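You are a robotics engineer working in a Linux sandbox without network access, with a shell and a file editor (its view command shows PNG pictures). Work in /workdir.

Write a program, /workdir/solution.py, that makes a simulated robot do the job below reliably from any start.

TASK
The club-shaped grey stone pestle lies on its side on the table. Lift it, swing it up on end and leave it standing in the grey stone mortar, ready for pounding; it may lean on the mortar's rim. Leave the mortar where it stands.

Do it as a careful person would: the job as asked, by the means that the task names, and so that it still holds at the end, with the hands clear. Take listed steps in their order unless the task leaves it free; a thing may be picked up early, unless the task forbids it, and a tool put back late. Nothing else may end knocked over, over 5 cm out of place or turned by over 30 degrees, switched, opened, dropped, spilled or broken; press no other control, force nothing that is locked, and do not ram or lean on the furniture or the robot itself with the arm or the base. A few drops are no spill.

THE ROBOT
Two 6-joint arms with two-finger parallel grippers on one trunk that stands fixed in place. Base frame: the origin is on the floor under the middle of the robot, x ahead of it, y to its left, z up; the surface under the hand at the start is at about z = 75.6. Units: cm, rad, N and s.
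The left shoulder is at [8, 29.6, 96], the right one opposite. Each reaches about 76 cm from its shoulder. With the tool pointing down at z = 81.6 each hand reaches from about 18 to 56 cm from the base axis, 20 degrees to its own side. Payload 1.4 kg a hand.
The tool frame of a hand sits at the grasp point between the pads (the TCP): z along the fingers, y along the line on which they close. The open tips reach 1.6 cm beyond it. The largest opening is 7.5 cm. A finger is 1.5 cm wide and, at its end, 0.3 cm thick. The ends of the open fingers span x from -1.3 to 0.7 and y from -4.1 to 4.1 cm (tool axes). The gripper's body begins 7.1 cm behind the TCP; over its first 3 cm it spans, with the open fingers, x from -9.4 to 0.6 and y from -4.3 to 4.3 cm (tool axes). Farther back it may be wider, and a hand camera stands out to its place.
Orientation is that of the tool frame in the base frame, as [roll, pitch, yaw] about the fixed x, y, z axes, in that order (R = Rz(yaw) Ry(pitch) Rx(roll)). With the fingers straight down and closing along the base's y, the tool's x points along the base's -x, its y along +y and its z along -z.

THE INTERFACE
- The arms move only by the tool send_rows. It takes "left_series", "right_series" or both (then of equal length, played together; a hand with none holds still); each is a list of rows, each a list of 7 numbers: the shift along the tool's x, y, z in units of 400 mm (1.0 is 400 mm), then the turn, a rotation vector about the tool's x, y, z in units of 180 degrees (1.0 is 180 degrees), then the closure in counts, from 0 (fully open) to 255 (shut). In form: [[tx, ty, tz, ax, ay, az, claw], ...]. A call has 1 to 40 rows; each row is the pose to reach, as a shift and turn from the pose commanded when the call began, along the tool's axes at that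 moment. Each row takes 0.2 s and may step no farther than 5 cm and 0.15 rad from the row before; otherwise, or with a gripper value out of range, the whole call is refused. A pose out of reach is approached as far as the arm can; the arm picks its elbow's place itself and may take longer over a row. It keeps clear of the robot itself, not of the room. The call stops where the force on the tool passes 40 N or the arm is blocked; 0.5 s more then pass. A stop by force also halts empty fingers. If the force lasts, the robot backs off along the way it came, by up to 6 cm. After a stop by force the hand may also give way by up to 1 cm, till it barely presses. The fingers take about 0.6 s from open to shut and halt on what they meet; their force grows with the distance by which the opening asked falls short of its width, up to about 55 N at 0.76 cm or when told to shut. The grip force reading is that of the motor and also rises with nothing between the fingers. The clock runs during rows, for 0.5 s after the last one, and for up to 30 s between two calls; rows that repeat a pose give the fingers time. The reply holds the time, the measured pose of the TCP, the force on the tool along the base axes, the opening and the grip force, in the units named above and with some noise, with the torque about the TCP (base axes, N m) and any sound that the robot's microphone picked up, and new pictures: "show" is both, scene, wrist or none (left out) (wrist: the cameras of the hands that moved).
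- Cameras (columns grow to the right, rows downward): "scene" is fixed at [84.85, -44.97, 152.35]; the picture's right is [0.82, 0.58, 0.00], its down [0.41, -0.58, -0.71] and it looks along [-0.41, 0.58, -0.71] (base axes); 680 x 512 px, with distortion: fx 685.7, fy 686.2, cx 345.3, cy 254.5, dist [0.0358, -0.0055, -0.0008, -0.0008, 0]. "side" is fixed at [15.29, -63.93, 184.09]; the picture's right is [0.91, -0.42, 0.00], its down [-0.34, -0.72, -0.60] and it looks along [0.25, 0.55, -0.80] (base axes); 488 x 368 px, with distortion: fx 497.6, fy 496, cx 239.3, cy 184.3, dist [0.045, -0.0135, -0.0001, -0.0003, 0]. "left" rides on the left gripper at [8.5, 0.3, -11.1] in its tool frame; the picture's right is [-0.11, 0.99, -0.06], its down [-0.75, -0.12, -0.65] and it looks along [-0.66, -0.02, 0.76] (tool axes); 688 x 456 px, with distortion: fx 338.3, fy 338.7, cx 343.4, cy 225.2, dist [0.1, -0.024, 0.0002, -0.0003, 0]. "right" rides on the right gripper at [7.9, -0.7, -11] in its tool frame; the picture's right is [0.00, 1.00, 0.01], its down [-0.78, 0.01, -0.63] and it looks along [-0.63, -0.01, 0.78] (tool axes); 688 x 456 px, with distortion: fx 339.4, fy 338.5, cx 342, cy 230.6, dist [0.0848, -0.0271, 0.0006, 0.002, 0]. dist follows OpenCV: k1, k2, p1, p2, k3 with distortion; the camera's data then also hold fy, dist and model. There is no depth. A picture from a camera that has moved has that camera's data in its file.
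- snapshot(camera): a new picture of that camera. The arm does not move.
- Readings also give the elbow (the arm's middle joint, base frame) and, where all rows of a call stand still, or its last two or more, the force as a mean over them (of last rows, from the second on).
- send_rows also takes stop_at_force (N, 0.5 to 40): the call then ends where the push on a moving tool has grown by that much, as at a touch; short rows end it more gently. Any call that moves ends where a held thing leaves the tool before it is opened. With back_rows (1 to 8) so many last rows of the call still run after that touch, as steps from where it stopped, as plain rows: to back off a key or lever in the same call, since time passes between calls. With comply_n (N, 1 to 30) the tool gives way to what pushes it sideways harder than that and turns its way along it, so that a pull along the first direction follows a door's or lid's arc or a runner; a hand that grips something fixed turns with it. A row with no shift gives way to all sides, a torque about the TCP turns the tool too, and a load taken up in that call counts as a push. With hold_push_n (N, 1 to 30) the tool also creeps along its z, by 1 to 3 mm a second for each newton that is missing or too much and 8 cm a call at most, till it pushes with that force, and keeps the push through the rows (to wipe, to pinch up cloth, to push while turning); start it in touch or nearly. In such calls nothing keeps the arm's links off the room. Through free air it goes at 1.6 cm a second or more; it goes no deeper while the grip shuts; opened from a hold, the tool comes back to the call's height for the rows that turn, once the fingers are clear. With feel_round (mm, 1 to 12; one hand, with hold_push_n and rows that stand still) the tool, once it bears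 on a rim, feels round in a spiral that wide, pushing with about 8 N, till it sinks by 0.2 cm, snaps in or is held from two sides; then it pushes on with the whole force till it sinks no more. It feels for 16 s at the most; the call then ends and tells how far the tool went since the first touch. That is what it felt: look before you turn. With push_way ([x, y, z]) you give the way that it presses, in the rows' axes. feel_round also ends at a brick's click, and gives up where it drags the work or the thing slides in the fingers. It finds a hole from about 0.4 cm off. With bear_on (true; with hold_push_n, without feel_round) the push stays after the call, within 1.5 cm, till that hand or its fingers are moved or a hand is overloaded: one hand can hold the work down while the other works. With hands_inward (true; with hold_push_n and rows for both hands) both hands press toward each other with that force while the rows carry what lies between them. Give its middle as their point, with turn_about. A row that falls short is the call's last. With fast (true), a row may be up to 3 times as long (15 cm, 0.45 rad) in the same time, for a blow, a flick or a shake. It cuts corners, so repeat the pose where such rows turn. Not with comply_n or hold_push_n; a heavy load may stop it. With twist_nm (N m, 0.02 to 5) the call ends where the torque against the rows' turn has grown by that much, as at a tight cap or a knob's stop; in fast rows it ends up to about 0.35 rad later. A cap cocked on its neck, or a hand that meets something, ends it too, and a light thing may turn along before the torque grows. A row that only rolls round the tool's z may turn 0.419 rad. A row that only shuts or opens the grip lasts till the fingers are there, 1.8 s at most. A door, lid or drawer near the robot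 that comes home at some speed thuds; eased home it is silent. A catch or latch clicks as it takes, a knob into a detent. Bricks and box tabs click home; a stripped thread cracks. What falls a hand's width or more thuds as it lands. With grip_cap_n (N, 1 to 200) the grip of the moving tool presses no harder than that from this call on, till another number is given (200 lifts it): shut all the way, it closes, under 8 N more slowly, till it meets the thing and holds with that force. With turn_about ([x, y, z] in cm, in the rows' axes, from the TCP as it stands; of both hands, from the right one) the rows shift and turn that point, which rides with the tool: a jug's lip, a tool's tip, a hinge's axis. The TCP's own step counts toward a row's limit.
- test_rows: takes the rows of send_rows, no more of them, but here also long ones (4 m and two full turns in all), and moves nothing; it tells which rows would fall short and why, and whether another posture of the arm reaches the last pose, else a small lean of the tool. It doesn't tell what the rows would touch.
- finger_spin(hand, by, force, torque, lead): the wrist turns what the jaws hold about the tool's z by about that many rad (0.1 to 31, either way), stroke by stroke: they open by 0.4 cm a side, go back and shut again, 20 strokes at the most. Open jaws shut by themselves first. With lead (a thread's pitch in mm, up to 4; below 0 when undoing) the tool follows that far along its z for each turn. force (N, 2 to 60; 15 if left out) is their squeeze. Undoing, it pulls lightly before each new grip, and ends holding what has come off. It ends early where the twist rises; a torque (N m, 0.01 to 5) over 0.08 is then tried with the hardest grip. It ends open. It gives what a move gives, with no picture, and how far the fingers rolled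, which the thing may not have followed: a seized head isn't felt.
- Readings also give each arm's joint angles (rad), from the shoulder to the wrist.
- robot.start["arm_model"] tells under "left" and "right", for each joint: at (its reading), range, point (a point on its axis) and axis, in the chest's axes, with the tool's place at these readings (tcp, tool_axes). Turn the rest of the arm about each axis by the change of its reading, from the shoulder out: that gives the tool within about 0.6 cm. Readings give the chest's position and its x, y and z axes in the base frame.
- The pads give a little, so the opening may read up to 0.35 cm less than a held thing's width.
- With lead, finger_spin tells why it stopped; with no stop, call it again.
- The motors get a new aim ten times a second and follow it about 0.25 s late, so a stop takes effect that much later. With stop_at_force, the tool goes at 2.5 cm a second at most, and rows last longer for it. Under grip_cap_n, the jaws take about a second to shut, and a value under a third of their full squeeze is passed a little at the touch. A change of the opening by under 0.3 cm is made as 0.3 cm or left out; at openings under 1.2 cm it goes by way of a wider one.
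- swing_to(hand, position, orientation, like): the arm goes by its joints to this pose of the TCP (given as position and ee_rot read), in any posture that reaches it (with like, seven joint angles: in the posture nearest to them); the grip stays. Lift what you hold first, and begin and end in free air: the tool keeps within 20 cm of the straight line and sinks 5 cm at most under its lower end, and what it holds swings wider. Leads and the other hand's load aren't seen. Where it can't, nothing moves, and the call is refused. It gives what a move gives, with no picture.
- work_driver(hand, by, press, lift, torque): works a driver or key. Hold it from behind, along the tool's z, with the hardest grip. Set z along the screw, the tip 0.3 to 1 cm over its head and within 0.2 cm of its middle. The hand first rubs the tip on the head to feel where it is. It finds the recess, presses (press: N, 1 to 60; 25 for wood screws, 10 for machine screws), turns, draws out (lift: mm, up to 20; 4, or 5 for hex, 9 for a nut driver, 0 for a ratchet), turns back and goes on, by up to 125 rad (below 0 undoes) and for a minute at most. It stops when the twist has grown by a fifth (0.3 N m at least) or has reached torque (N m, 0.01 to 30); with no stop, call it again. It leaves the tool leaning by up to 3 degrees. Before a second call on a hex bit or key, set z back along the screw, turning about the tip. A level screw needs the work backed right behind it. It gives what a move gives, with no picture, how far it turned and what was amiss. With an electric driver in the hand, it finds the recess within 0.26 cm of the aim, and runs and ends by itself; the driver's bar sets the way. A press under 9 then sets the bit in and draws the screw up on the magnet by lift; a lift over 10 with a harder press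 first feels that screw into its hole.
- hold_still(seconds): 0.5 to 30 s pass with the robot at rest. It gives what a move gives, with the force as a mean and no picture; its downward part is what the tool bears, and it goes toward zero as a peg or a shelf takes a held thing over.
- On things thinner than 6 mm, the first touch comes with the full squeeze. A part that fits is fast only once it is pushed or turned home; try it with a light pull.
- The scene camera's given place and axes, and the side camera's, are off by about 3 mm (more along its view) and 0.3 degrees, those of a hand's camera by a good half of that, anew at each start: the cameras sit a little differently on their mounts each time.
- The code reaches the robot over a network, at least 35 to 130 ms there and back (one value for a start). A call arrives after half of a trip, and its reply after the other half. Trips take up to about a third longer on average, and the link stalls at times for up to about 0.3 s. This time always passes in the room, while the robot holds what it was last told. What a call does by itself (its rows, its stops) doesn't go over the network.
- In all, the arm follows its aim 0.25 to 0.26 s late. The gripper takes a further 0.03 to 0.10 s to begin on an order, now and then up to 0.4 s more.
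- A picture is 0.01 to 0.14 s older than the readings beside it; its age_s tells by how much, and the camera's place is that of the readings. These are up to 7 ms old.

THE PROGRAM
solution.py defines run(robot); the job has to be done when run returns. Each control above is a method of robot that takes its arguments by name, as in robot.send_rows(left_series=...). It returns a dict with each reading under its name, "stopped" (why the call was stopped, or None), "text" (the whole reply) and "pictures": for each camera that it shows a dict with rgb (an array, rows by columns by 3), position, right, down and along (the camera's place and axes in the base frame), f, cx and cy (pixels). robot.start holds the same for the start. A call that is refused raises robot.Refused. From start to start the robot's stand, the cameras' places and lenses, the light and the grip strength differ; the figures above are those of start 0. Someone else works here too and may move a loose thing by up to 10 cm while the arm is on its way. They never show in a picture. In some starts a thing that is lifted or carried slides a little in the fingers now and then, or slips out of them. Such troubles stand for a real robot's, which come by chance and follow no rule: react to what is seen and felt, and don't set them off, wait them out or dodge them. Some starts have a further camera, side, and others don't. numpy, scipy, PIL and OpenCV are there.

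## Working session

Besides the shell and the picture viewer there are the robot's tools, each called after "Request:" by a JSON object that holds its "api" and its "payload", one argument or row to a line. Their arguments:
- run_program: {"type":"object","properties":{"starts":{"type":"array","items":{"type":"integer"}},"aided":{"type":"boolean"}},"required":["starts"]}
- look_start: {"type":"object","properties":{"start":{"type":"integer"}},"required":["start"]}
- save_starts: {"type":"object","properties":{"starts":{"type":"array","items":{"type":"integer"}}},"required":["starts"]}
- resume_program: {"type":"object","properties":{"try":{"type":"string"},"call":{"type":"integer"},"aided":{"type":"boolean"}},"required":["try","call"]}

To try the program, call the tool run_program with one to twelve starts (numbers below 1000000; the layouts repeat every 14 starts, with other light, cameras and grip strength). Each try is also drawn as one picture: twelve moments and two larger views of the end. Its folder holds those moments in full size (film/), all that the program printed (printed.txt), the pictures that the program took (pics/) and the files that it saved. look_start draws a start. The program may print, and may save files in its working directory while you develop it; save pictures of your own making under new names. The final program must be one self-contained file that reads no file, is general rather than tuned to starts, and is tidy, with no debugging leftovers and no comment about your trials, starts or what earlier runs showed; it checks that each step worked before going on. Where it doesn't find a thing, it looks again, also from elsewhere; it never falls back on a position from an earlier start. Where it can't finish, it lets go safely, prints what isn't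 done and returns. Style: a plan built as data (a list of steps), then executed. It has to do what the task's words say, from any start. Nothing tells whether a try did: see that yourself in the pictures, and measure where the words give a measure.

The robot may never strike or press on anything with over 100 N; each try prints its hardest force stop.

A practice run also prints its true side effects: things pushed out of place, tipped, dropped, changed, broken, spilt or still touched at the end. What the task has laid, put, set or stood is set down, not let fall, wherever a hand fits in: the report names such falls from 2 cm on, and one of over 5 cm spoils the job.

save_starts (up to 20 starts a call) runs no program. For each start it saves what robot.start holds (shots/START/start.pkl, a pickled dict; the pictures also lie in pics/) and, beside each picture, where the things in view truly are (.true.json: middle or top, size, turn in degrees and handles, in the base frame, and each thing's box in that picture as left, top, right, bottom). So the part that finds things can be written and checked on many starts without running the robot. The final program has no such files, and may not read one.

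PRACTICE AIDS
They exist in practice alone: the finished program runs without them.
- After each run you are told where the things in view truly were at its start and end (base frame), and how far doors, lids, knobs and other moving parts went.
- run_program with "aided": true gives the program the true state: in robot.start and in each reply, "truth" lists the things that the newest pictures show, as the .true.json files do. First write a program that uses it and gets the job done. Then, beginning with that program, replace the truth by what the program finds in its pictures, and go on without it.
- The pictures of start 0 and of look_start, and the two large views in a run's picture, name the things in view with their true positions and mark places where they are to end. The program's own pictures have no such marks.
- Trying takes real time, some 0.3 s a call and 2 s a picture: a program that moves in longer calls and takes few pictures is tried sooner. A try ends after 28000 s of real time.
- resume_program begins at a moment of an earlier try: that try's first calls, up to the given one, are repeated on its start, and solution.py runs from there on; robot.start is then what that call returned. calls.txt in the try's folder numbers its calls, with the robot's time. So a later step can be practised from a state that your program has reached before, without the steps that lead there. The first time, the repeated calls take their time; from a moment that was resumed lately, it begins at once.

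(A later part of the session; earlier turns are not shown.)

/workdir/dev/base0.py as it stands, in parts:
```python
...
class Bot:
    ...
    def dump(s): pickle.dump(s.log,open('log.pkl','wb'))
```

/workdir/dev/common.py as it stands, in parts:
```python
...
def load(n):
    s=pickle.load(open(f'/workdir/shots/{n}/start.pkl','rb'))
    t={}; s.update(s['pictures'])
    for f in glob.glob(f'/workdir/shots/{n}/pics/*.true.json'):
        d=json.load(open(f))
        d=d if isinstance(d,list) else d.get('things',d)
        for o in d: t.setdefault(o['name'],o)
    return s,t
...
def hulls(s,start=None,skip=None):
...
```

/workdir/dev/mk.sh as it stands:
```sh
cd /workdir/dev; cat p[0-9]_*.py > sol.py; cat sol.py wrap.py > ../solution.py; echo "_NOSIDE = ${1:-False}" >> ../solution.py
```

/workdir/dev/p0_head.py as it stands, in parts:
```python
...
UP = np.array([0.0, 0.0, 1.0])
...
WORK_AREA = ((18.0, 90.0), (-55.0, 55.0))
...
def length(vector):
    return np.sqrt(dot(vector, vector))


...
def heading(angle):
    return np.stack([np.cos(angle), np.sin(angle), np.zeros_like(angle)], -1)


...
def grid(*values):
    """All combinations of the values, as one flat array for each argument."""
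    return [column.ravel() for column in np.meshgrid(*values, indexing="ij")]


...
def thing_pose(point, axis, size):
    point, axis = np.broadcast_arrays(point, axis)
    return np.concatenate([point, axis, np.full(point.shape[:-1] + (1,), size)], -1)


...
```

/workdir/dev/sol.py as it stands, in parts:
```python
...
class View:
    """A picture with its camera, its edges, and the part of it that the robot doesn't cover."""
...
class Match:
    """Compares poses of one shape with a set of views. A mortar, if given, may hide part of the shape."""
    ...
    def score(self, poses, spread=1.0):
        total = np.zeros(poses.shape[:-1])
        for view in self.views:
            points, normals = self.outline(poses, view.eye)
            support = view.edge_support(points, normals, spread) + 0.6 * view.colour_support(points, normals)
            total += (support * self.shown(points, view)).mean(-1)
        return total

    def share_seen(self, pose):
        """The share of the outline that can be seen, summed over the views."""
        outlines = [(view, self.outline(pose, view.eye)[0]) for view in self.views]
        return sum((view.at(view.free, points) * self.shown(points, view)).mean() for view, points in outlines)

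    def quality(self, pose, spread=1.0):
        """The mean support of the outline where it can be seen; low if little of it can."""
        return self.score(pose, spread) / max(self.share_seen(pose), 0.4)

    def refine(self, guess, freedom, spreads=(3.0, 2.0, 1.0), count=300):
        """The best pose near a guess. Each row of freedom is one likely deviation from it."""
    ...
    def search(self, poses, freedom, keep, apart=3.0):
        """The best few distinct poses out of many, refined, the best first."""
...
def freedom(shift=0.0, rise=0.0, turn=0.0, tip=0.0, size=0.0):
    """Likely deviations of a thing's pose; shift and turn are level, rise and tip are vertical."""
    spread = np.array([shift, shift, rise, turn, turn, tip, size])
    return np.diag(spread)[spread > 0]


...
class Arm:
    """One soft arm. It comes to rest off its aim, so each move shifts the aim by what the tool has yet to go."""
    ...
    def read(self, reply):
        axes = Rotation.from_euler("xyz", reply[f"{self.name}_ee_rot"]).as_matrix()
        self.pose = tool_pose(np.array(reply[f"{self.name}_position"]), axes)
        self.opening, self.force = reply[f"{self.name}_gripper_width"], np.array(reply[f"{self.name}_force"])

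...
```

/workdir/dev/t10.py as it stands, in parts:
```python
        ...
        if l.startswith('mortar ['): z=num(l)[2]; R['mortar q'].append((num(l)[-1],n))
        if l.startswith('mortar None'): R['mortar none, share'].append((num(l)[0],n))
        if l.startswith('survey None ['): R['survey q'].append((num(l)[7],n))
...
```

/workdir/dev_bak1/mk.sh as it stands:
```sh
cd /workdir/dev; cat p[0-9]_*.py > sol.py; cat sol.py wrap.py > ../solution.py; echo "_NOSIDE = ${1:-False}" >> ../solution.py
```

Request:
{"api": "run_program", "payload": {
  "starts": [114,115,116,117,118,119,120,121,122,123,124,125]
}}

```text
start 114: the program ran to its end; ended at 194 s after 123 calls; force stops 0; side effects: none; picture: runs/029_start114/film.png
truly, at the start (base frame, cm): pestle middle [65.1, 12.3, 78.6], turned -85.0 degrees; stone mortar middle [67.6, -4.3, 81.3], turned -67.0 degrees; spring roll middle [69.1, -21.9, 78.7], turned -129.0 degrees; spring roll middle [70.7, -25.3, 78.7], turned -122.0 degrees; dinner plate middle [72.6, -25.2, 78.0], turned -124.0 degrees; spring roll middle [74.1, -25.7, 78.7], turned -125.0 degrees; spring roll middle [76.1, -28.4, 78.7], turned -118.0 degrees; garlic clove middle [77.2, -11.9, 77.4], turned -54.0 degrees
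truly, at the end (base frame, cm): pestle middle [64.4, -1.8, 86.7], turned -109.0 degrees; stone mortar middle [67.6, -4.3, 81.3], turned -67.0 degrees
draw the left hand back
draw the right hand back
find the mortar and the pestle
draw the right hand back
reach over the pestle
straddle the pestle
grip the pestle
lift the pestle
carry the pestle nearer
lay the pestle down
let go
draw the right hand back
reach over the pestle
straddle the pestle
grip the pestle
lift the pestle
swing the pestle up on end
raise it above the rim
bring it over the mortar
lower it to the mortar's floor
seat it near the rim
lean it on the rim
let go
back off
draw the left hand back
see that the pestle stands
Done: the pestle stands in the mortar, leaning 20 degrees.

start 115: the program ran to its end; ended at 208 s after 126 calls; force stops 0; side effects: none; picture: runs/029_start115/film.png
truly, at the start (base frame, cm): pestle middle [61.2, -0.5, 77.3], turned -94.0 degrees; stone mortar middle [60.3, -17.2, 80.0], turned -76.0 degrees
truly, at the end (base frame, cm): pestle middle [57.2, -14.5, 85.3], turned -121.0 degrees; stone mortar middle [60.3, -17.2, 80.0], turned -76.0 degrees; spring roll middle [60.2, -36.5, 77.3], turned -108.0 degrees
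draw the left hand back
draw the right hand back
find the mortar and the pestle
draw the left hand back
reach over the pestle
straddle the pestle
grip the pestle
lift the pestle
carry the pestle nearer
lay the pestle down
let go
draw the right hand back
reach over the pestle
straddle the pestle
grip the pestle
lift the pestle
swing the pestle up on end
raise it above the rim
bring it over the mortar
lower it to the mortar's floor
seat it near the rim
lean it on the rim
let go
back off
draw the left hand back
see that the pestle stands
Done: the pestle stands in the mortar, leaning 22 degrees.

start 116: the program ran to its end; ended at 198 s after 125 calls; force stops 0; side effects: none; picture: runs/029_start116/film.png
truly, at the start (base frame, cm): pestle middle [60.3, 6.7, 78.0], turned -87.0 degrees; stone mortar middle [60.7, -8.7, 80.7], turned -90.0 degrees; spring roll middle [68.3, -35.4, 78.0], turned -51.0 degrees; spring roll middle [71.9, -34.5, 78.0], turned -44.0 degrees; dinner plate middle [72.2, -32.7, 77.3], turned -46.0 degrees; spring roll middle [73.0, -31.3, 78.0], turned -47.0 degrees; garlic clove middle [71.9, -17.8, 76.7], turned -56.0 degrees; spring roll middle [76.1, -29.9, 78.0], turned -40.0 degrees; mango chunk middle [78.6, 15.3, 78.2], turned 161.0 degrees; small speckled bowl middle [80.1, 14.8, 78.9], turned -79.0 degrees
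truly, at the end (base frame, cm): pestle middle [57.0, -6.8, 86.1], turned -117.0 degrees; stone mortar middle [60.6, -8.7, 80.7], turned -90.0 degrees
draw the left hand back
draw the right hand back
find the mortar and the pestle
draw the right hand back
reach over the pestle
straddle the pestle
grip the pestle
lift the pestle
carry the pestle nearer
lay the pestle down
let go
draw the right hand back
reach over the pestle
straddle the pestle
grip the pestle
lift the pestle
swing the pestle up on end
raise it above the rim
bring it over the mortar
lower it to the mortar's floor
seat it near the rim
lean it on the rim
let go
back off
draw the left hand back
see that the pestle stands
Done: the pestle stands in the mortar, leaning 21 degrees.

start 117: the program ran to its end; ended at 205 s after 122 calls; force stops 0; side effects: none; picture: runs/029_start117/film.png
truly, at the start (base frame, cm): pestle middle [63.0, 1.7, 77.3], turned -96.0 degrees; stone mortar middle [61.6, -12.8, 80.0], turned -94.0 degrees; spring roll middle [58.2, -36.7, 77.3], turned -155.0 degrees
truly, at the end (base frame, cm): pestle middle [57.8, -14.3, 85.3], turned -73.0 degrees; stone mortar middle [61.6, -12.8, 80.0], turned -94.0 degrees; spring roll middle [58.2, -36.7, 77.3], turned -155.0 degrees; spring roll middle [58.2, -40.4, 77.3], turned -148.0 degrees; dinner plate middle [59.9, -41.2, 76.6], turned -150.0 degrees; spring roll middle [61.0, -42.3, 77.3], turned -151.0 degrees
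draw the left hand back
draw the right hand back
find the mortar and the pestle
draw the right hand back
reach over the pestle
straddle the pestle
grip the pestle
lift the pestle
carry the pestle nearer
lay the pestle down
let go
draw the left hand back
reach over the pestle
straddle the pestle
grip the pestle
lift the pestle
swing the pestle up on end
raise it above the rim
bring it over the mortar
lower it to the mortar's floor
seat it near the rim
lean it on the rim
let go
back off
draw the right hand back
see that the pestle stands
Done: the pestle stands in the mortar, leaning 22 degrees.

start 118: the program ran to its end; ended at 199 s after 129 calls; force stops 0; side effects: none; picture: runs/029_start118/film.png
truly, at the start (base frame, cm): pestle middle [62.4, 17.7, 77.3], turned -85.0 degrees; stone mortar middle [62.8, 1.3, 80.0], turned -82.0 degrees; spring roll middle [74.9, -26.8, 77.3], turned -37.0 degrees; spring roll middle [78.2, -25.1, 77.3], turned -30.0 degrees; dinner plate middle [78.1, -23.2, 76.6], turned -32.0 degrees; spring roll wrapper middle [73.1, -51.7, 77.3], its own corners [[63.4, -44.6, 77.3], [66.0, -61.4, 77.3], [82.8, -58.8, 77.3], [80.2, -42.0, 77.3]], 100% lying open; rolling board middle [73.1, -51.7, 76.5], turned -85.0 degrees; spring roll middle [78.6, -21.7, 77.3], turned -33.0 degrees; garlic clove middle [74.7, -6.5, 76.0], turned -54.0 degrees; spring roll middle [81.2, -19.6, 77.3], turned -26.0 degrees
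truly, at the end (base frame, cm): pestle middle [59.2, 3.2, 85.3], turned -117.0 degrees; stone mortar middle [62.8, 1.3, 80.0], turned -82.0 degrees
draw the left hand back
draw the right hand back
find the mortar and the pestle
draw the right hand back
reach over the pestle
straddle the pestle
grip the pestle
lift the pestle
carry the pestle nearer
lay the pestle down
let go
draw the right hand back
reach over the pestle
straddle the pestle
grip the pestle
lift the pestle
swing the pestle up on end
raise it above the rim
bring it over the mortar
lower it to the mortar's floor
seat it near the rim
lean it on the rim
let go
back off
draw the left hand back
see that the pestle stands
Done: the pestle stands in the mortar, leaning 21 degrees.

start 119: the program ran to its end; ended at 203 s after 128 calls; force stops 0; side effects: none; picture: runs/029_start119/film.png
truly, at the start (base frame, cm): pestle middle [62.6, 10.4, 76.8], turned -85.0 degrees; stone mortar middle [64.9, -5.6, 79.5], turned -78.0 degrees
truly, at the end (base frame, cm): pestle middle [61.3, -3.7, 84.7], turned -136.0 degrees; stone mortar middle [64.9, -5.6, 79.5], turned -78.0 degrees
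draw the left hand back
draw the right hand back
find the mortar and the pestle
draw the right hand back
reach over the pestle
straddle the pestle
grip the pestle
lift the pestle
carry the pestle nearer
lay the pestle down
let go
draw the right hand back
reach over the pestle
straddle the pestle
grip the pestle
lift the pestle
swing the pestle up on end
raise it above the rim
bring it over the mortar
lower it to the mortar's floor
seat it near the rim
lean it on the rim
let go
back off
draw the left hand back
see that the pestle stands
Done: the pestle stands in the mortar, leaning 27 degrees.

start 120: the program ran to its end; ended at 300 s after 169 calls; force stops 0; side effects: none; picture: runs/029_start120/film.png
truly, at the start (base frame, cm): pestle middle [63.2, 17.1, 78.5], turned -83.0 degrees; stone mortar middle [65.9, 0.1, 81.2], turned -85.0 degrees; spring roll middle [79.6, -20.0, 78.5], turned -137.0 degrees; spring roll middle [78.9, -16.3, 78.5], turned -144.0 degrees; spring roll wrapper middle [76.3, -51.8, 78.5], its own corners [[66.4, -45.1, 78.5], [69.6, -61.8, 78.5], [86.3, -58.6, 78.5], [83.1, -41.9, 78.5]], 100% lying open; rolling board middle [76.3, -51.8, 77.6], turned -83.0 degrees; dinner plate middle [81.4, -20.3, 77.8], turned -139.0 degrees; garlic clove middle [76.3, -6.6, 77.2], turned -52.0 degrees; spring roll middle [82.7, -21.2, 78.5], turned -140.0 degrees
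truly, at the end (base frame, cm): pestle middle [62.3, 2.3, 86.4], turned -112.0 degrees; stone mortar middle [65.9, 0.2, 81.2], turned -85.0 degrees
draw the left hand back
draw the right hand back
find the mortar and the pestle
draw the right hand back
reach over the pestle
straddle the pestle
grip the pestle
lift the pestle
carry the pestle nearer
lay the pestle down
let go
draw the right hand back
reach over the pestle
straddle the pestle
grip the pestle
lift the pestle
That didn't work: stopped in row 6 (left hand): the held thing left the tool; the commanded pose is now the measured one
open the fingers
draw the left hand back
draw the right hand back
find the mortar and the pestle
draw the right hand back
reach over the pestle
straddle the pestle
grip the pestle
lift the pestle
That didn't work: stopped in row 5 (left hand): the held thing left the tool; the commanded pose is now the measured one
open the fingers
draw the left hand back
draw the right hand back
find the mortar and the pestle
draw the right hand back
reach over the pestle
straddle the pestle
grip the pestle
lift the pestle
swing the pestle up on end
raise it above the rim
bring it over the mortar
lower it to the mortar's floor
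seat it near the rim
lean it on the rim
let go
back off
draw the left hand back
see that the pestle stands
Done: the pestle stands in the mortar, leaning 27 degrees.

start 121: the program ran to its end; ended at 232 s after 142 calls; force stops 0; side effects: none; picture: runs/029_start121/film.png
truly, at the start (base frame, cm): pestle middle [63.8, 13.3, 77.9], turned -86.0 degrees; stone mortar middle [65.6, -2.2, 80.7], turned -90.0 degrees; spring roll middle [66.3, -23.6, 78.0], turned -136.0 degrees; spring roll middle [67.4, -27.1, 78.0], turned -129.0 degrees; dinner plate middle [69.3, -27.3, 77.3], turned -131.0 degrees; spring roll middle [70.7, -28.0, 78.0], turned -132.0 degrees; spring roll middle [72.3, -30.9, 78.0], turned -125.0 degrees; garlic clove middle [75.5, -11.0, 76.7], turned -55.0 degrees; spring roll wrapper middle [73.0, -56.2, 78.0], its own corners [[63.5, -48.9, 78.0], [65.7, -65.8, 78.0], [82.6, -63.5, 78.0], [80.3, -46.6, 78.0]], 100% lying open; rolling board middle [73.0, -56.2, 77.1], turned -86.0 degrees
truly, at the end (base frame, cm): pestle middle [62.0, -0.1, 86.0], turned -82.0 degrees; stone mortar middle [65.6, -2.2, 80.7], turned -90.0 degrees
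draw the left hand back
draw the right hand back
find the mortar and the pestle
draw the right hand back
reach over the pestle
straddle the pestle
grip the pestle
lift the pestle
carry the pestle nearer
That didn't work: stopped in row 14 (left hand): the held thing left the tool; the commanded pose is now the measured one
open the fingers
draw the left hand back
draw the right hand back
find the mortar and the pestle
draw the right hand back
reach over the pestle
straddle the pestle
grip the pestle
lift the pestle
carry the pestle nearer
lay the pestle down
let go
draw the right hand back
reach over the pestle
straddle the pestle
grip the pestle
lift the pestle
swing the pestle up on end
raise it above the rim
bring it over the mortar
lower it to the mortar's floor
seat it near the rim
lean it on the rim
let go
back off
draw the left hand back
see that the pestle stands
Done: the pestle stands in the mortar, leaning 23 degrees.

start 122: the program ran to its end; ended at 1516 s after 807 calls; force stops 0; side effects: none; picture: runs/029_start122/film.png
truly, at the start (base frame, cm): pestle middle [58.4, 5.7, 78.5], turned -94.0 degrees; stone mortar middle [56.8, -9.4, 81.2], turned -95.0 degrees; spring roll middle [62.5, -39.5, 78.5], turned -66.0 degrees; spring roll middle [66.2, -39.6, 78.5], turned -59.0 degrees; dinner plate middle [67.0, -37.9, 77.8], turned -61.0 degrees; spring roll middle [68.1, -36.8, 78.5], turned -62.0 degrees; garlic clove middle [66.7, -20.0, 77.2], turned -63.0 degrees; spring roll middle [71.4, -36.2, 78.5], turned -55.0 degrees; spring roll wrapper middle [58.1, -64.4, 78.3], its own corners [[49.6, -55.9, 78.3], [49.5, -72.9, 78.3], [66.5, -72.9, 78.3], [66.6, -55.9, 78.3]], 100% lying open; rolling board middle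 [58.1, -64.4, 77.6], turned -94.0 degrees
truly, at the end (base frame, cm): pestle middle [44.1, 4.9, 78.5], turned -28.0 degrees; stone mortar middle [56.8, -9.4, 81.2], turned -95.0 degrees; spring roll middle [62.5, -39.5, 78.5], turned -66.0 degrees
he pestle
straddle the pestle
grip the pestle
lift the pestle
That didn't work: stopped in row 4 (left hand): the held thing left the tool; the commanded pose is now the measured one
open the fingers
draw the left hand back
draw the right hand back
find the mortar and the pestle
draw the right hand back
reach over the pestle
straddle the pestle
grip the pestle
lift the pestle
swing the pestle up on end
raise it above the rim
bring it over the mortar
That didn't work: the mortar is no longer where it stood
take the pestle back
lay the pestle down
let go
draw the left hand back
draw the right hand back
find the mortar and the pestle
draw the right hand back
reach over the pestle
straddle the pestle
grip the pestle
lift the pestle
swing the pestle up on end
raise it above the rim
bring it over the mortar
That didn't work: the mortar is no longer where it stood
take the pestle back
lay the pestle down
let go
draw the left hand back
draw the right hand back
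find the mortar and the pestle
draw the right hand back
reach over the pestle
straddle the pestle
grip the pestle
lift the pestle
swing the pestle up on end
raise it above the rim
bring it over the mortar
That didn't work: the mortar is no longer where it stood
take the pestle back
lay the pestle down
let go
draw the left hand back
draw the right hand back
find the mortar and the pestle
draw the right hand back
reach over the pestle
straddle the pestle
grip the pestle
lift the pestle
swing the pestle up on end
raise it above the rim
bring it over the mortar
That didn't work: the mortar is no longer where it stood
take the pestle back
lay the pestle down
let go
draw the left hand back
draw the right hand back
find the mortar and the pestle
draw the right hand back
reach over the pestle
straddle the pestle
grip the pestle
lift the pestle
swing the pestle up on end
raise it above the rim
bring it over the mortar
That didn't work: the mortar is no longer where it stood
take the pestle back
lay the pestle down
let go
draw the left hand back
draw the right hand back
find the mortar and the pestle
draw the right hand back
reach over the pestle
straddle the pestle
grip the pestle
lift the pestle
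swing the pestle up on end
raise it above the rim
bring it over the mortar
That didn't work: the mortar is no longer where it stood
Not done: the pestle isn't seen standing in the mortar (the mortar is no longer where it stood).
take the pestle back
lay the pestle down
let go
draw the left hand back
draw the right hand back

start 123: the program ran to its end; ended at 206 s after 126 calls; force stops 0; side effects: none; picture: runs/029_start123/film.png
truly, at the start (base frame, cm): pestle middle [64.3, 6.9, 78.0], turned -88.0 degrees; stone mortar middle [65.8, -8.0, 80.7], turned -75.0 degrees; spring roll middle [65.2, -32.3, 78.0], turned -63.0 degrees; spring roll middle [68.9, -32.2, 78.0], turned -56.0 degrees; dinner plate middle [69.6, -30.5, 77.3], turned -58.0 degrees; spring roll middle [70.7, -29.4, 78.0], turned -59.0 degrees; spring roll middle [74.0, -28.6, 78.0], turned -52.0 degrees; garlic clove middle [75.5, -17.7, 76.7], turned -57.0 degrees; mango chunk middle [81.1, 18.4, 78.2], turned 127.0 degrees
truly, at the end (base frame, cm): pestle middle [62.5, -5.5, 85.9], turned -121.0 degrees; stone mortar middle [65.8, -8.0, 80.7], turned -75.0 degrees
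draw the left hand back
draw the right hand back
find the mortar and the pestle
draw the right hand back
reach over the pestle
straddle the pestle
grip the pestle
lift the pestle
carry the pestle nearer
lay the pestle down
let go
draw the right hand back
reach over the pestle
straddle the pestle
grip the pestle
lift the pestle
swing the pestle up on end
raise it above the rim
bring it over the mortar
lower it to the mortar's floor
seat it near the rim
lean it on the rim
let go
back off
draw the left hand back
see that the pestle stands
Done: the pestle stands in the mortar, leaning 25 degrees.

start 124: the program ran to its end; ended at 195 s after 126 calls; force stops 0; side effects: none; picture: runs/029_start124/film.png
truly, at the start (base frame, cm): pestle middle [64.0, 13.9, 77.8], turned -88.0 degrees; stone mortar middle [66.0, -2.4, 80.6], turned -90.0 degrees; spring roll middle [65.2, -21.5, 77.9], turned -121.0 degrees; spring roll middle [67.3, -24.6, 77.9], turned -114.0 degrees; dinner plate middle [69.1, -24.3, 77.2], turned -116.0 degrees; spring roll middle [70.7, -24.6, 77.9], turned -117.0 degrees; spring roll middle [73.1, -27.0, 77.9], turned -110.0 degrees; spring roll wrapper middle [71.3, -55.9, 77.8], its own corners [[62.0, -48.3, 77.8], [63.7, -65.2, 77.8], [80.7, -63.4, 77.8], [78.9, -46.5, 77.8]], 100% lying open; garlic clove middle [75.0, -10.8, 76.6], turned -57.0 degrees; rolling board middle [71.3, -55.9, 77.0], turned -88.0 degrees
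truly, at the end (base frame, cm): pestle middle [62.4, -0.6, 85.9], turned -109.0 degrees; stone mortar middle [66.0, -2.4, 80.6], turned -90.0 degrees
draw the left hand back
draw the right hand back
find the mortar and the pestle
draw the right hand back
reach over the pestle
straddle the pestle
grip the pestle
lift the pestle
carry the pestle nearer
lay the pestle down
let go
draw the right hand back
reach over the pestle
straddle the pestle
grip the pestle
lift the pestle
swing the pestle up on end
raise it above the rim
bring it over the mortar
lower it to the mortar's floor
seat it near the rim
lean it on the rim
let go
back off
draw the left hand back
see that the pestle stands
Done: the pestle stands in the mortar, leaning 22 degrees.

start 125: the program ran to its end; ended at 279 s after 165 calls; force stops 0; side effects: none; picture: runs/029_start125/film.png
truly, at the start (base frame, cm): pestle middle [64.9, 14.0, 77.1], turned -87.0 degrees; stone mortar middle [67.2, -1.7, 79.8], turned -89.0 degrees
truly, at the end (base frame, cm): pestle middle [63.5, -3.5, 85.1], turned 82.0 degrees; stone mortar middle [67.2, -1.7, 79.8], turned -89.0 degrees
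draw the left hand back
draw the right hand back
find the mortar and the pestle
draw the right hand back
reach over the pestle
straddle the pestle
grip the pestle
lift the pestle
carry the pestle nearer
That didn't work: stopped in row 8 (left hand): the held thing left the tool; the commanded pose is now the measured one
open the fingers
draw the left hand back
draw the right hand back
find the mortar and the pestle
draw the right hand back
reach over the pestle
straddle the pestle
grip the pestle
lift the pestle
carry the pestle nearer
lay the pestle down
let go
draw the left hand back
reach over the pestle
straddle the pestle
grip the pestle
lift the pestle
swing the pestle up on end
raise it above the rim
bring it over the mortar
lower it to the mortar's floor
seat it near the rim
lean it on the rim
let go
back off
draw the right hand back
see that the pestle stands
Done: the pestle stands in the mortar, leaning 23 degrees.
```

```bash
cd /workdir/runs/029_start122 && ls; grep -n "That\|Not done" printed.txt | cut -c1-110; sed -n 1,3p calls.txt; grep -n snapshot calls.txt | sed -n 1,30p | cut -c1-100; ls pics | grep png | sed -n 1,40p | tr '\n' ' '
```

```text
calls.txt
film
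film.png
pics
printed.txt
solution.py
20:That didn't work: the mortar is no longer where it stood
35:That didn't work: the mortar is no longer where it stood
50:That didn't work: the mortar is no longer where it stood
62:That didn't work: stopped in row 5 (left hand): the held thing left the tool; the commanded pose is now the
75:That didn't work: the mortar is no longer where it stood
90:That didn't work: the mortar is no longer where it stood
102:That didn't work: stopped in row 5 (left hand): the held thing left the tool; the commanded pose is now th
115:That didn't work: the mortar is no longer where it stood
127:That didn't work: stopped in row 5 (left hand): the held thing left the tool; the commanded pose is now th
137:That didn't work: stopped in row 4 (left hand): the held thing left the tool; the commanded pose is now th
150:That didn't work: the mortar is no longer where it stood
165:That didn't work: the mortar is no longer where it stood
180:That didn't work: the mortar is no longer where it stood
195:That didn't work: the mortar is no longer where it stood
210:That didn't work: the mortar is no longer where it stood
225:That didn't work: the mortar is no longer where it stood
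226:Not done: the pestle isn't seen standing in the mortar (the mortar is no longer where it stood).
1 3.0 s send_rows
2 6.0 s send_rows
3 6.1 s snapshot
3:3 6.1 s snapshot
4:4 6.3 s snapshot
6:6 20.4 s snapshot
7:7 20.6 s snapshot
8:8 21.9 s snapshot
13:13 29.1 s snapshot
23:23 44.5 s snapshot
27:27 52.3 s snapshot
43:43 77.6 s snapshot
44:44 77.8 s snapshot
45:45 79.1 s snapshot
48:48 83.5 s snapshot
62:62 103.7 s snapshot
67:67 116.0 s snapshot
70:70 120.2 s snapshot
71:71 120.5 s snapshot
72:72 120.7 s snapshot
75:75 126.5 s snapshot
76:76 126.9 s snapshot
77:77 127.1 s snapshot
83:83 146.2 s snapshot
99:99 174.0 s snapshot
100:100 174.2 s snapshot
102:102 186.4 s snapshot
103:103 186.6 s snapshot
104:104 188.0 s snapshot
107:107 192.6 s snapshot
119:119 210.8 s snapshot
124:124 223.1 s snapshot
127:127 227.2 s snapshot
000_left.png 000_right.png 000_scene.png 000_side.png 004_scene.png 005_side.png 008_scene.png 009_side.png 010_left.png 016_left.png 029_left.png 034_left.png 054_scene.png 055_side.png 056_left.png 060_left.png 077_left.png 084_left.png 087_left.png 088_scene.png 089_side.png 092_left.png 093_scene.png 094_side.png 102_left.png 121_scene.png 122_side.png 125_scene.png 126_side.png 127_left.png 130_left.png 144_left.png 150_left.png 153_left.png 154_scene.png 155_side.png 158_left.png 159_scene.png 160_side.png 167_left.png 
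```

```bash
cd /workdir/runs/029_start122 && python - <<'E'
import cv2,numpy as np
ims=[]
for a,b in (('088_scene','089_side'),('093_scene','094_side')):
    A=cv2.imread(f'pics/{a}.png');B=cv2.imread(f'pics/{b}.png');B=cv2.resize(B,(680,512))
    ims.append(np.hstack([A,B]))
cv2.imwrite('/workdir/dev/a.png',np.vstack(ims))
E
cat pics/093_scene.json; ls /workdir/dev; cat /workdir/dev/wrap.py
```

```text
{"position": [8.36, 83.21, 220.46], "right": [-0.9117, -0.4109, 0.0], "down": [-0.3352, 0.7437, -0.5784], "along": [0.2377, -0.5273, -0.8158], "f": 692.6, "cx": 336.0, "cy": 262.8, "fy": 693.2, "dist": [0.0069, -0.0048, -0.0012, 0.001, 0], "model": "radial", "age_s": 0.024}a.png
at.sh
b.png
base0.py
c0.txt
c1.txt
common.py
e.py
e1.py
e10.py
e11.py
e12.py
e13.py
e14.py
e15.py
e2.py
e3.py
e4.py
e5.py
e6.py
e7.py
e8.py
e9.py
exp1.py
exp2.py
fin.py
final.sh
h3.py
h4.py
harness.py
harness2.py
lg.sh
mk.sh
p0_head.py
p1_shapes.py
p2_vision.py
p3_arm.py
p4_job.py
pv.py
quiet.py
show.py
sl.sh
sol.py
sub.py
sum.sh
t1.py
t10.py
t11.py
t12.py
t13.py
t14.py
t15.py
t2.py
t3.py
t4.py
t5.py
t6.py
t7.py
t8.py
t9.py
t_col.py
t_cov.py
t_edge.py
t_plan.py
t_shape.py
t_vis.py
v1
v1_solution.py
v2a
wrap.py

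# ---- development wrapper
import pickle as _pk, sys as _sys, contextlib as _cl, traceback as _tb
np.set_printoptions(precision=2, suppress=True, linewidth=200)
_run = run
class _Rec:
    def __init__(s, r):
        s.r = r; s.start = dict(r.start); s.Refused = r.Refused; s.log = [('start', r.start, {})]; s.truth = {}
        if _NOSIDE: s.start['pictures'] = {k: v for k, v in r.start['pictures'].items() if k != 'side'}
    def __getattr__(s, name):
        f = getattr(s.r, name)
        def call(**kw):
            rep = f(**kw); fr = _sys._getframe(1); names = []; w = arm = None
            while fr:
                names.append(fr.f_code.co_name); w = w or fr.f_locals.get('world')
                if arm is None and isinstance(fr.f_locals.get('self'), Arm): arm = fr.f_locals['self']; aims = fr.f_locals.get('aims')
                if fr.f_code.co_name in ('execute', 'run'): break
                fr = fr.f_back
            tag = '/'.join(n for n in names[-2::-1] if n not in ('send', '<listcomp>', 'view'))
            st = {k: None if getattr(w, k, None) is None else np.copy(getattr(w, k)) for k in ('mortar', 'pestle', 'grip', 'table')}
            s.log.append((tag, rep, st))
            tr = rep.get('truth') or []
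            for o in (tr.get('things', []) if isinstance(tr, dict) else tr): s.truth[o['name']] = o
            if name == 'send_rows' and arm:
                h = arm.name
                print('      .', len(s.log) - 1, tag, rep['time'], h[0], rep[h + '_position'], 'lead', aims[-1][:3, 3] - rep[h + '_position'], 'F', rep[h + '_force'], rep[h + '_gripper_width'], rep['stopped'] or '', rep.get('sound', '') or rep.get('heard', ''))
            elif name == 'snapshot' and 'pestle' in s.truth:
                print('      T', len(s.log) - 1, kw['camera'], [s.truth['pestle'][k] for k in ('centre', 'yaw', 'tilt')], s.truth['stone mortar']['centre'])
            return rep
        return call
def run(robot):
    r = _Rec(robot)
    with open('out.txt', 'w') as f, _cl.redirect_stdout(f):
        try: _run(r)
        except Exception: _tb.print_exc(file=f); print('CRASH', file=_sys.stderr)
    _pk.dump(r.log, open('log.pkl', 'wb'))
```

View /workdir/dev/a.png

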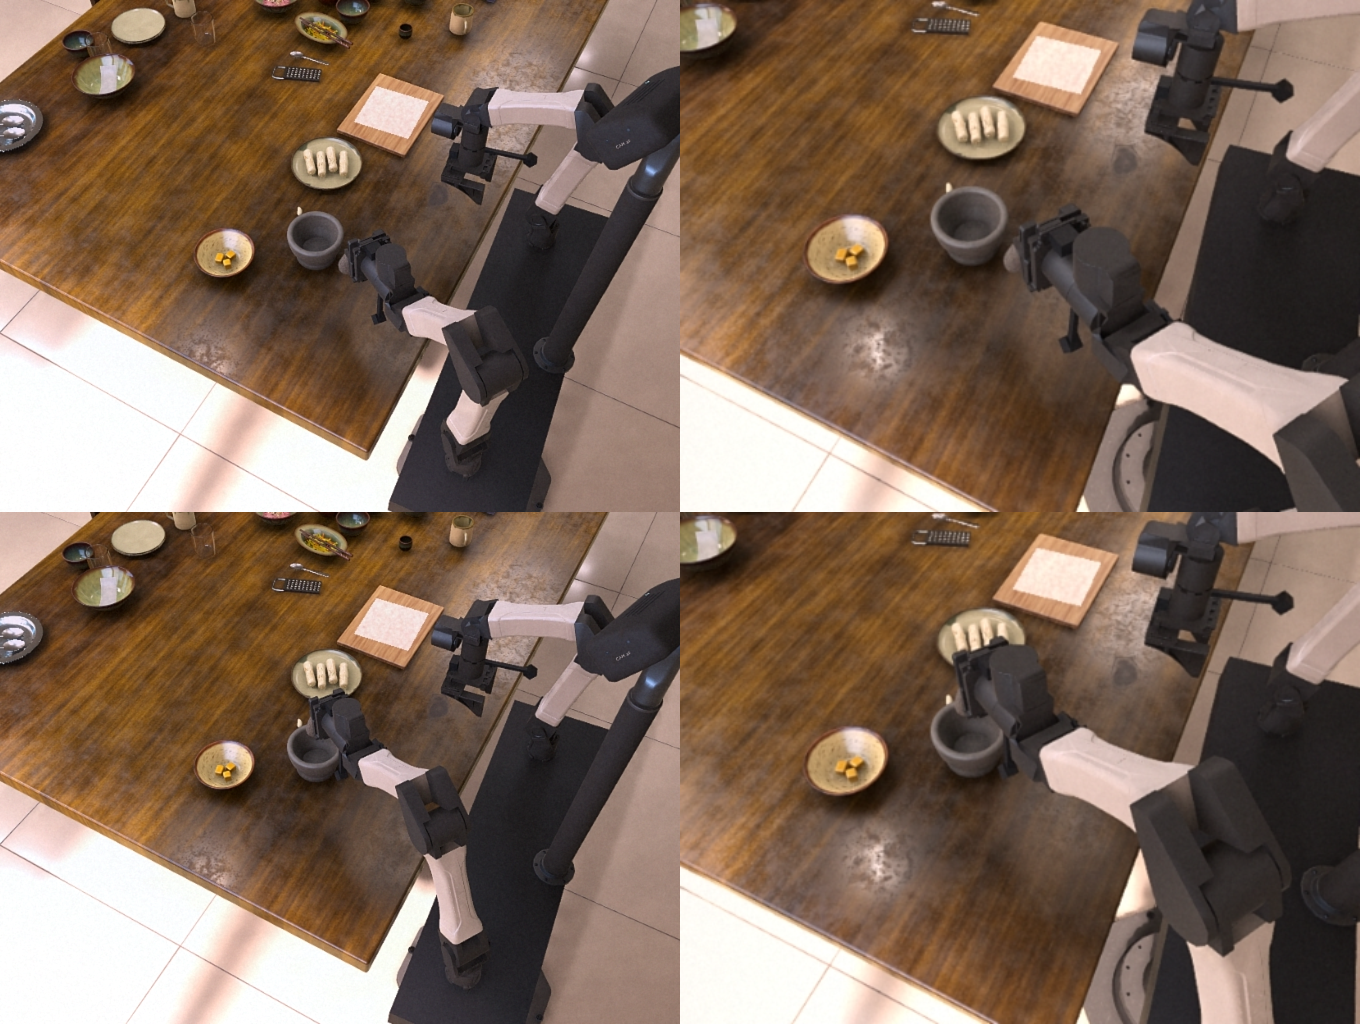

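```bash
cd /workdir/dev && cp ../solution.py v2_solution.py && sh mk.sh && echo "ROUNDS = 1" >> ../solution.py; cat common.py; ls -d ../runs/*/log.pkl | wc -l; nproc
```

```text
import pickle, json, glob, numpy as np, cv2, os
def load(n):
    s=pickle.load(open(f'/workdir/shots/{n}/start.pkl','rb'))
    t={}; s.update(s['pictures'])
    for f in glob.glob(f'/workdir/shots/{n}/pics/*.true.json'):
        d=json.load(open(f))
        d=d if isinstance(d,list) else d.get('things',d)
        for o in d: t.setdefault(o['name'],o)
    return s,t
def sheet(ims,cols,size=None):
    if size: ims=[cv2.resize(i,size,interpolation=cv2.INTER_AREA) for i in ims]
    h=max(i.shape[0] for i in ims); w=max(i.shape[1] for i in ims)
    rows=(len(ims)+cols-1)//cols
    out=np.zeros((rows*h,cols*w,3),np.uint8)
    for k,i in enumerate(ims): out[k//cols*h:k//cols*h+i.shape[0],k%cols*w:k%cols*w+i.shape[1]]=i
    return out
def save(p,im): cv2.imwrite(p,im[...,::-1])
def proj(c,P):
    P=np.asarray(P,float); d=P-c['position']
    z=d@c['along']; x=d@c['right']/z; y=d@c['down']/z
    k1,k2,p1,p2,k3=c.get('dist',np.zeros(5)); r=x*x+y*y; g=1+k1*r+k2*r*r+k3*r**3
    return np.stack([c['f']*(x*g+2*p1*x*y+p2*(r+2*x*x))+c['cx'],c.get('fy',c['f'])*(y*g+p1*(r+2*y*y)+2*p2*x*y)+c['cy']],-1)
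def crop(c,P,half_cm,size=450):
    uv=proj(c,P); h=half_cm*c['f']/((np.asarray(P)-c['position'])@c['along'])
    k=size/(2*h); M=np.array([[k,0,size/2-k*uv[0]],[0,k,size/2-k*uv[1]]])
    return cv2.warpAffine(c['rgb'],M,(size,size),flags=cv2.INTER_CUBIC),M
NS=sorted(int(x) for x in os.listdir('/workdir/shots'))
def draw(im,M,uv,col=(255,0,0),r=1):
    for p in uv@M[:,:2].T+M[:,2]: cv2.circle(im,(int(round(p[0])),int(round(p[1]))),r,col,-1)
def truth_poses(t):
    import sol
    T=t['stone mortar']['foot_top_z'][0]; o=t['pestle']; a=np.radians(o['yaw']+90); b=np.radians(o['tilt'])
    return np.r_[t['stone mortar']['centre'][:2],T,0,0,1,1.],np.r_[o['centre'],np.cos(a)*np.sin(b),np.sin(a)*np.sin(b),np.cos(b),1.]
def hulls(s,start=None,skip=None):
    import sol; from scipy.spatial.transform import Rotation
    start=start or s; out=[]
    ball=sol.unit(sol.box(*[[-1,0,1]]*3))
    for h in ('left','right'):
        K=sol.Kinematics(start['arm_model'][h],np.array(start['chest position']))
        P=sol.tool_pose(np.array(s[h+'_position']),Rotation.from_euler('xyz',s[h+'_ee_rot']).as_matrix())
        out+=[sol.transformed(P,x) for x in sol.hand_hulls(s[h+'_gripper_width'])]
        if h==skip: continue
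        J=np.r_[K.solve(P)[2],sol.transformed(P,np.array([[-4.4,0,-10.]]))]
        out+=[np.r_[a+4.5*ball,b+4.5*ball] for a,b in zip(J,J[1:])]
        hg=np.cross([0,0,1],sol.unit(J[0]-K.base)); out.append(np.r_[J[3]+4*ball,J[3]+7*np.cross(sol.unit(J[3]-J[2]),hg)+4.5*ball])
        a,b=sol.transformed(P,np.array([[-4.4,0,-12.],[9,0,-12]])); out.append(np.r_[a+1.5*ball,b+2*ball])
    return out
def wrist_shots(d,want):
    """yield (index, tag, picture, tool pose, opening, state before, state after, truth)"""
    import sol; from scipy.spatial.transform import Rotation
    L=pickle.load(open(f'/workdir/runs/{d}/log.pkl','rb')); r=L[0][1]; T={}
    for i,(tag,rep,st) in enumerate(L):
        if 'left_position' in rep: r=rep
        tr=rep.get('truth') or []
        for o in (tr.get('things', []) if isinstance(tr, dict) else tr): T[o['name']]=o
        for h in ('left','right'):
            if i and want in tag and h in rep.get('pictures',{}):
                P=sol.tool_pose(np.array(r[h+'_position']),Rotation.from_euler('xyz',r[h+'_ee_rot']).as_matrix())
                yield i,tag,rep['pictures'][h],P,r[h+'_gripper_width'],st,L[min(i+1,len(L)-1)][2],dict(T)
def wview(p,P,w,g=1.6):
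    import sol
    return sol.View(p,[sol.transformed(P,x) for x in sol.hand_hulls(w)],g)
def bright(im): return np.uint8(255*(im/255.)**0.55)
97
2
```

Request:
{"api": "run_program", "payload": {
  "starts": [122],
  "aided": true
}}

```text
start 122: the program ran to its end; ended at 172 s after 95 calls; force stops 0; side effects: none; picture: runs/030_start122/film.png
truly, at the start (base frame, cm): pestle middle [58.4, 5.7, 78.5], turned -94.0 degrees; stone mortar middle [56.8, -9.4, 81.2], turned -95.0 degrees; spring roll middle [62.5, -39.5, 78.5], turned -66.0 degrees; spring roll middle [66.2, -39.6, 78.5], turned -59.0 degrees; dinner plate middle [67.0, -37.9, 77.8], turned -61.0 degrees; spring roll middle [68.1, -36.8, 78.5], turned -62.0 degrees; garlic clove middle [66.7, -20.0, 77.2], turned -63.0 degrees; spring roll middle [71.4, -36.2, 78.5], turned -55.0 degrees; spring roll wrapper middle [58.1, -64.4, 78.3], its own corners [[49.6, -55.9, 78.3], [49.5, -72.9, 78.3], [66.5, -72.9, 78.3], [66.6, -55.9, 78.3]], 100% lying open; rolling board middle [58.1, -64.4, 77.6], turned -94.0 degrees
truly, at the end (base frame, cm): pestle middle [46.2, 5.3, 78.5], turned -29.0 degrees; stone mortar middle [56.8, -9.4, 81.2], turned -95.0 degrees; spring roll middle [62.5, -39.5, 78.5], turned -66.0 degrees
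```

```bash
cd /workdir/runs && grep -h "^mortar\|^survey\|^That" 030_start122/out.txt; cat 0{1,2}*/out.txt 2>/dev/null | grep "^mortar" | sed 's/.*\]//; s/mortar None/N/' | awk '{ if ($1=="N") print $2,$3,"None"; else print $1,$2,$3}' | sort -k2 -n | awk '{printf "%.2f %.2f %s | ", $1,$2,substr($3,1,4)} NR>=40{exit}'; echo; cat 0{1,2}*/out.txt | grep -c "^mortar"; sed -n 1,40p ../dev/t13.py
```

```text
survey None [ 56.74 -10.2   76.05   0.     0.     1.     1.01] 1.109294943951455 [58.29  5.18 77.79  1.   -0.08 -0.04  1.  ]
mortar None 0.3616498 0.4380165031152497 False
mortar [56.32 -9.45 77.47  0.    0.    1.    0.99] 1.2947036 0.583268630166752 0.6012218197035883
mortar [56.62 -9.96 76.43  0.    0.    1.    1.01] 1.964706 0.5906243857079362 0.6322117798041597
mortar None 1.086397 0.3989118332770591 False
That didn't work: the mortar is no longer where it stood
1.00 0.44 0.44 | 1.23 0.45 0.42 | 1.22 0.46 0.44 | 2.00 0.47 0.45 | 2.00 0.47 0.48 | 2.00 0.47 0.48 | 2.00 0.47 0.48 | 2.00 0.48 0.46 | 2.00 0.48 0.46 | 2.00 0.48 0.48 | 2.00 0.48 0.46 | 1.00 0.49 0.48 | 2.00 0.49 0.48 | 1.00 0.49 0.49 | 2.00 0.49 0.48 | 1.00 0.49 0.49 | 1.00 0.49 0.49 | 1.00 0.49 0.49 | 1.54 0.49 0.49 | 1.00 0.49 0.49 | 1.65 0.49 0.49 | 2.00 0.50 0.50 | 2.00 0.50 0.50 | 2.00 0.50 0.49 | 1.00 0.50 0.50 | 1.09 0.50 0.49 | 2.00 0.50 0.50 | 2.00 0.50 0.51 | 1.09 0.50 0.50 | 2.00 0.50 0.51 | 1.10 0.51 0.50 | 2.00 0.51 0.50 | 1.41 0.51 0.51 | 2.00 0.51 0.50 | 2.00 0.51 0.50 | 1.41 0.51 0.51 | 2.00 0.51 0.51 | 2.00 0.51 0.51 | 1.41 0.51 0.51 | 2.00 0.51 0.51 | 
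429
from common import *; from sol import *; import time,sys
np.set_printoptions(precision=2,suppress=True,linewidth=200)
class Fake:
    def __init__(s,st): s.start=st
    def snapshot(s,camera): return s.start
for n in (2,8):
    s,t=load(n); w=World(Fake(s)); w.mortar,p0=truth_poses(t); w.table=w.mortar[2]
    print('layout',n,w.mortar[:3],[a.camera for a in w.arms])
    f=w.toward_mortar(w.arms[0]); a0=np.arctan2(f[1],f[0])
    for az in range(-180,180,20):
        p=leaning_pestle(w.mortar,heading(a0+np.radians(az)),np.radians(52),0.1,1.)
        out=[]
        for along in (4.6,5.4):
          best=(-9,)
          for arm in w.arms:
            sl,tilt=grid(np.radians(np.arange(-66,46,3)),np.radians(np.arange(-180,180,5)))
            grips=grip_at(np.full(len(sl),along),sl,1.,np.full(len(sl),0.2))
            side=unit(np.cross(UP,p[3:6])); dn=unit(across(-UP,p[3:6]))
            T=tool_for(grips,p,np.cos(tilt)[:,None]*dn+np.sin(tilt)[:,None]*side)
            sp=arm.kinematics.spare(T)
            F=[np.concatenate([h[:4]*(1-u)+h[4:]*u for u in np.linspace(0,1,6)]) for h in hand_hulls(4.8)[:2]]
            fr=distance_from_mortar(w.mortar,transformed(T,np.concatenate(F))).min(-1)
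            C=transformed(T,1.08*arm.camera[None])[:,0]; cr=np.minimum(distance_from_mortar(w.mortar,C)-1.8,C[:,2]-w.table-4.5)
            room=np.minimum(np.minimum(fr,cr),arm.clearance(T,w.mortar,4.8)+0.6)
            c=np.where(sp>1.0,np.minimum(room,1.2)-0.1*abs(sl+0.4),-9); i=c.argmax()
            if c[i]>best[0]: best=(c[i],'%s sl %3d tilt %4d dip %2d roll %3d fing %.1f cam %.1f'%(arm.name[0],np.degrees(sl[i]),np.degrees(tilt[i]),np.degrees(np.arcsin(-T[i,2,2])),np.degrees(np.arcsin(T[i,2,1])),fr[i],cr[i]))
          out.append(best[1])
        print('%4d'%az,' | '.join(out))
```

```bash
cd /workdir/dev && export OMP_NUM_THREADS=1 OPENBLAS_NUM_THREADS=1 && cat >> common.py <<'E'
def fixed_shots(d,wants=('sight_mortar',)):
    """yield (index, tag, function that makes views, state, true mortar)"""
    import sol
    L=pickle.load(open(f'{d}/log.pkl','rb'))
    class Fake:
        start=L[0][1]
    arms=[sol.Arm(Fake,h) for h in ('left','right')]; T={}; group=[]
    for i,(tag,rep,st) in enumerate(L):
        if 'left_position' in rep:
            for a in arms: a.read(rep)
        tr=rep.get('truth') or []
        for o in (tr.get('things', []) if isinstance(tr, dict) else tr): T[o['name']]=o
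        pics=[p for k,p in rep.get('pictures',{}).items() if k in ('scene','side')]
        if i and pics and any(w in tag for w in wants) and 'stone mortar' in T:
            group+=pics
            if i+1==len(L) or 'side' not in L[i+1][1].get('pictures',{}):
                H=[h for a in arms for h in a.hulls(False)]
                m=np.r_[T['stone mortar']['centre'][:2],T['stone mortar']['foot_top_z'][0],0,0,1,1.]
                yield i,tag,(lambda g=group,H=H:[sol.View(p,H) for p in g]),st,m
                group=[]
E
cat > t16.py <<'E'
from common import *; from sol import *; import sys
part=int(sys.argv[1]); ds={}
for f in sorted(glob.glob('/workdir/runs/*/log.pkl')): ds[f.split('start')[-1]]=os.path.dirname(f)
rng=np.random.default_rng(1); out=[]
for d in sorted(ds.values())[part::2]:
  try:
    for i,tag,mk,st,m in list(fixed_shots(d))[:6]:
        V=mk()
        for views in ([V] if len(V)==1 else [V,V[:1]]):
            M=Match(mortar_outline,views); old=st['mortar']
            r=M.refine(old,freedom(0.4)); q=M.quality(r); sh=M.share_seen(old)
            off=[]
            for dist in (2.5,3.5,5,8):
                o=old.copy(); o[:3]+=dist*heading(rng.uniform(0,7)); ro=M.refine(o,freedom(0.4)); off.append((M.quality(ro),length(ro[:2]-r[:2]),M.share_seen(o)))
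            x,y=grid(*(np.arange(*s,1.0) for s in WORK_AREA))
            F=M.search(thing_pose(np.stack([x,y,0*x+old[2]],-1),UP,1.0),freedom(0.7,0.1,size=0.04),4)
            oth=[(M.quality(f),M.score(f)) for f in F if length(f[:2]-r[:2])>2] or [(0,0)]
            out.append((d.split('/')[-1],i,tag.split('/')[0],len(views),sh,q,M.score(r),off,max(oth)[0],max(o[1] for o in oth)))
  except Exception as e: print(d,repr(e))
pickle.dump(out,open(f't16_{part}.pkl','wb'))
E
(python t16.py 0 & python t16.py 1; wait) 2>&1 | tail -5; python - <<'E'
import pickle,numpy as np
R=sum((pickle.load(open(f'/workdir/dev/t16_{p}.pkl','rb')) for p in (0,1)),[]); print(len(R), len({r[0] for r in R}))
S=[r for r in R if r[4]>0.45]
print('true q pct',np.percentile([r[5] for r in S],[0,1,5,25,50,100]).round(2))
for r in sorted(S,key=lambda r:r[5])[:8]: print(r[:4],np.round([r[4],r[5],r[6],r[8],r[9]],2))
for k in range(4):
    o=np.array([r[7][k] for r in R]); w=o[o[:,1]>1.2]; print('offset',k,'snapped',(o[:,1]<=1.2).mean().round(2),np.percentile(w[:,0],[50,95,99,100]).round(2))
print('other q',np.percentile([r[8] for r in R],[50,95,99,100]).round(2))
print('other beats by score',[(r[0],r[1],r[3],*np.round([r[4],r[5],r[8]],2).tolist()) for r in S if r[9]>r[6]][:12])
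print('other beats by quality',[(r[0],r[1],r[3],*np.round([r[4],r[5],r[8]],2).tolist()) for r in S if r[8]>r[5]][:12])
E
```

```text
405 40
true q pct [0.26 0.28 0.31 0.42 0.52 0.75]
('026_start106', 136, 'check_standing', 2) [2.   0.26 0.51 0.15 0.24]
('026_start108', 76, 'bring_over', 2) [1.96 0.27 0.52 0.19 0.25]
('026_start105', 87, 'bring_over', 2) [2.   0.27 0.54 0.1  0.21]
('028_start103', 104, 'bring_over', 2) [2.   0.27 0.54 0.16 0.28]
('026_start106', 110, 'bring_over', 2) [2.   0.28 0.55 0.15 0.24]
('026_start101', 113, 'check_standing', 2) [2.   0.28 0.55 0.16 0.3 ]
('026_start106', 106, 'bring_over', 2) [2.   0.28 0.55 0.14 0.22]
('026_start101', 157, 'check_standing', 2) [2.   0.28 0.56 0.18 0.3 ]
offset 0 snapped 0.78 [0.1  0.29 0.32 0.35]
offset 1 snapped 0.5 [0.05 0.27 0.34 0.36]
offset 2 snapped 0.04 [0.03 0.07 0.29 0.31]
offset 3 snapped 0.0 [0.03 0.07 0.09 0.13]
other q [0.18 0.3  0.32 0.39]
other beats by score [('027_start152877', 73, 2, 2.0, 0.28, 0.34), ('030_start122', 75, 2, 1.09, 0.4, 0.27)]
other beats by quality [('027_start152877', 73, 2, 2.0, 0.28, 0.34)]
```

```bash
cd /workdir/dev && export OMP_NUM_THREADS=1 OPENBLAS_NUM_THREADS=1 && cat > t17.py <<'E'
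from common import *; from sol import *; import sys
part=int(sys.argv[1]); ds={}
for f in sorted(glob.glob('/workdir/runs/*/log.pkl')): ds[f.split('start')[-1]]=os.path.dirname(f)
rng=np.random.default_rng(1); out=[]
for d in sorted(ds.values())[part::2]:
    for i,tag,mk,st,m in list(fixed_shots(d))[:6]:
        for v in mk():
            M=Match(mortar_outline,[v]); old=st['mortar']; fr=freedom(0.7,size=0.03)
            r=M.refine(old,fr); off=[]
            for dist in (2.5,3.5,5,8):
                o=old.copy(); o[:3]+=dist*heading(rng.uniform(0,7)); ro=M.refine(o,fr); off.append((M.quality(ro),length(ro[:2]-r[:2]),M.score(ro)))
            out.append((d.split('/')[-1],i,tag.split('/')[0],M.share_seen(old),M.quality(r),M.score(r),length(r[:2]-old[:2]),off))
pickle.dump(out,open(f't17_{part}.pkl','wb'))
E
(python t17.py 0 & python t17.py 1; wait) 2>&1 | tail -5; python - <<'E'
import pickle,numpy as np
R=sum((pickle.load(open(f'/workdir/dev/t17_{p}.pkl','rb')) for p in (0,1)),[]); print(len(R), len({r[0] for r in R}))
for lo,hi in ((0,.2),(.2,.3),(.3,.45),(.45,.6),(.6,.9),(.9,2)):
    S=[r for r in R if lo<=r[3]<hi]
    if S: print(lo,hi,len(S),'q',np.percentile([r[4] for r in S],[0,5,50,100]).round(2),'score',np.percentile([r[5] for r in S],[0,50]).round(2),'shift',np.percentile([r[6] for r in S],[50,100]).round(2))
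for k in range(4):
    o=np.array([r[7][k] for r in R]); w=o[o[:,1]>0.8]; print('offset',k,'snapped',(o[:,1]<=0.8).mean().round(2),'q',np.percentile(w[:,0],[50,95,99,100]).round(2),'score',np.percentile(w[:,2],[50,95,99,100]).round(2))
E
```

```text
405 40
0 0.2 8 q [0.   0.   0.06 0.25] score [0.   0.02] shift [0.05 1.03]
0.2 0.3 2 q [0.35 0.35 0.38 0.42] score [0.14 0.15] shift [0.39 0.62]
0.3 0.45 4 q [0.48 0.49 0.56 0.77] score [0.2  0.22] shift [0.37 0.48]
0.45 0.6 13 q [0.55 0.56 0.63 0.75] score [0.27 0.34] shift [0.44 0.66]
0.6 0.9 20 q [0.55 0.55 0.61 0.74] score [0.34 0.44] shift [0.34 1.19]
0.9 2 358 q [0.42 0.48 0.59 0.72] score [0.42 0.58] shift [0.35 1.3 ]
offset 0 snapped 0.97 q [0.08 0.26 0.29 0.3 ] score [0.03 0.13 0.13 0.13]
offset 1 snapped 0.92 q [0.08 0.21 0.34 0.4 ] score [0.07 0.16 0.16 0.16]
offset 2 snapped 0.31 q [0.06 0.13 0.18 0.33] score [0.05 0.12 0.15 0.2 ]
offset 3 snapped 0.0 q [0.06 0.11 0.22 0.33] score [0.05 0.1  0.13 0.33]
```

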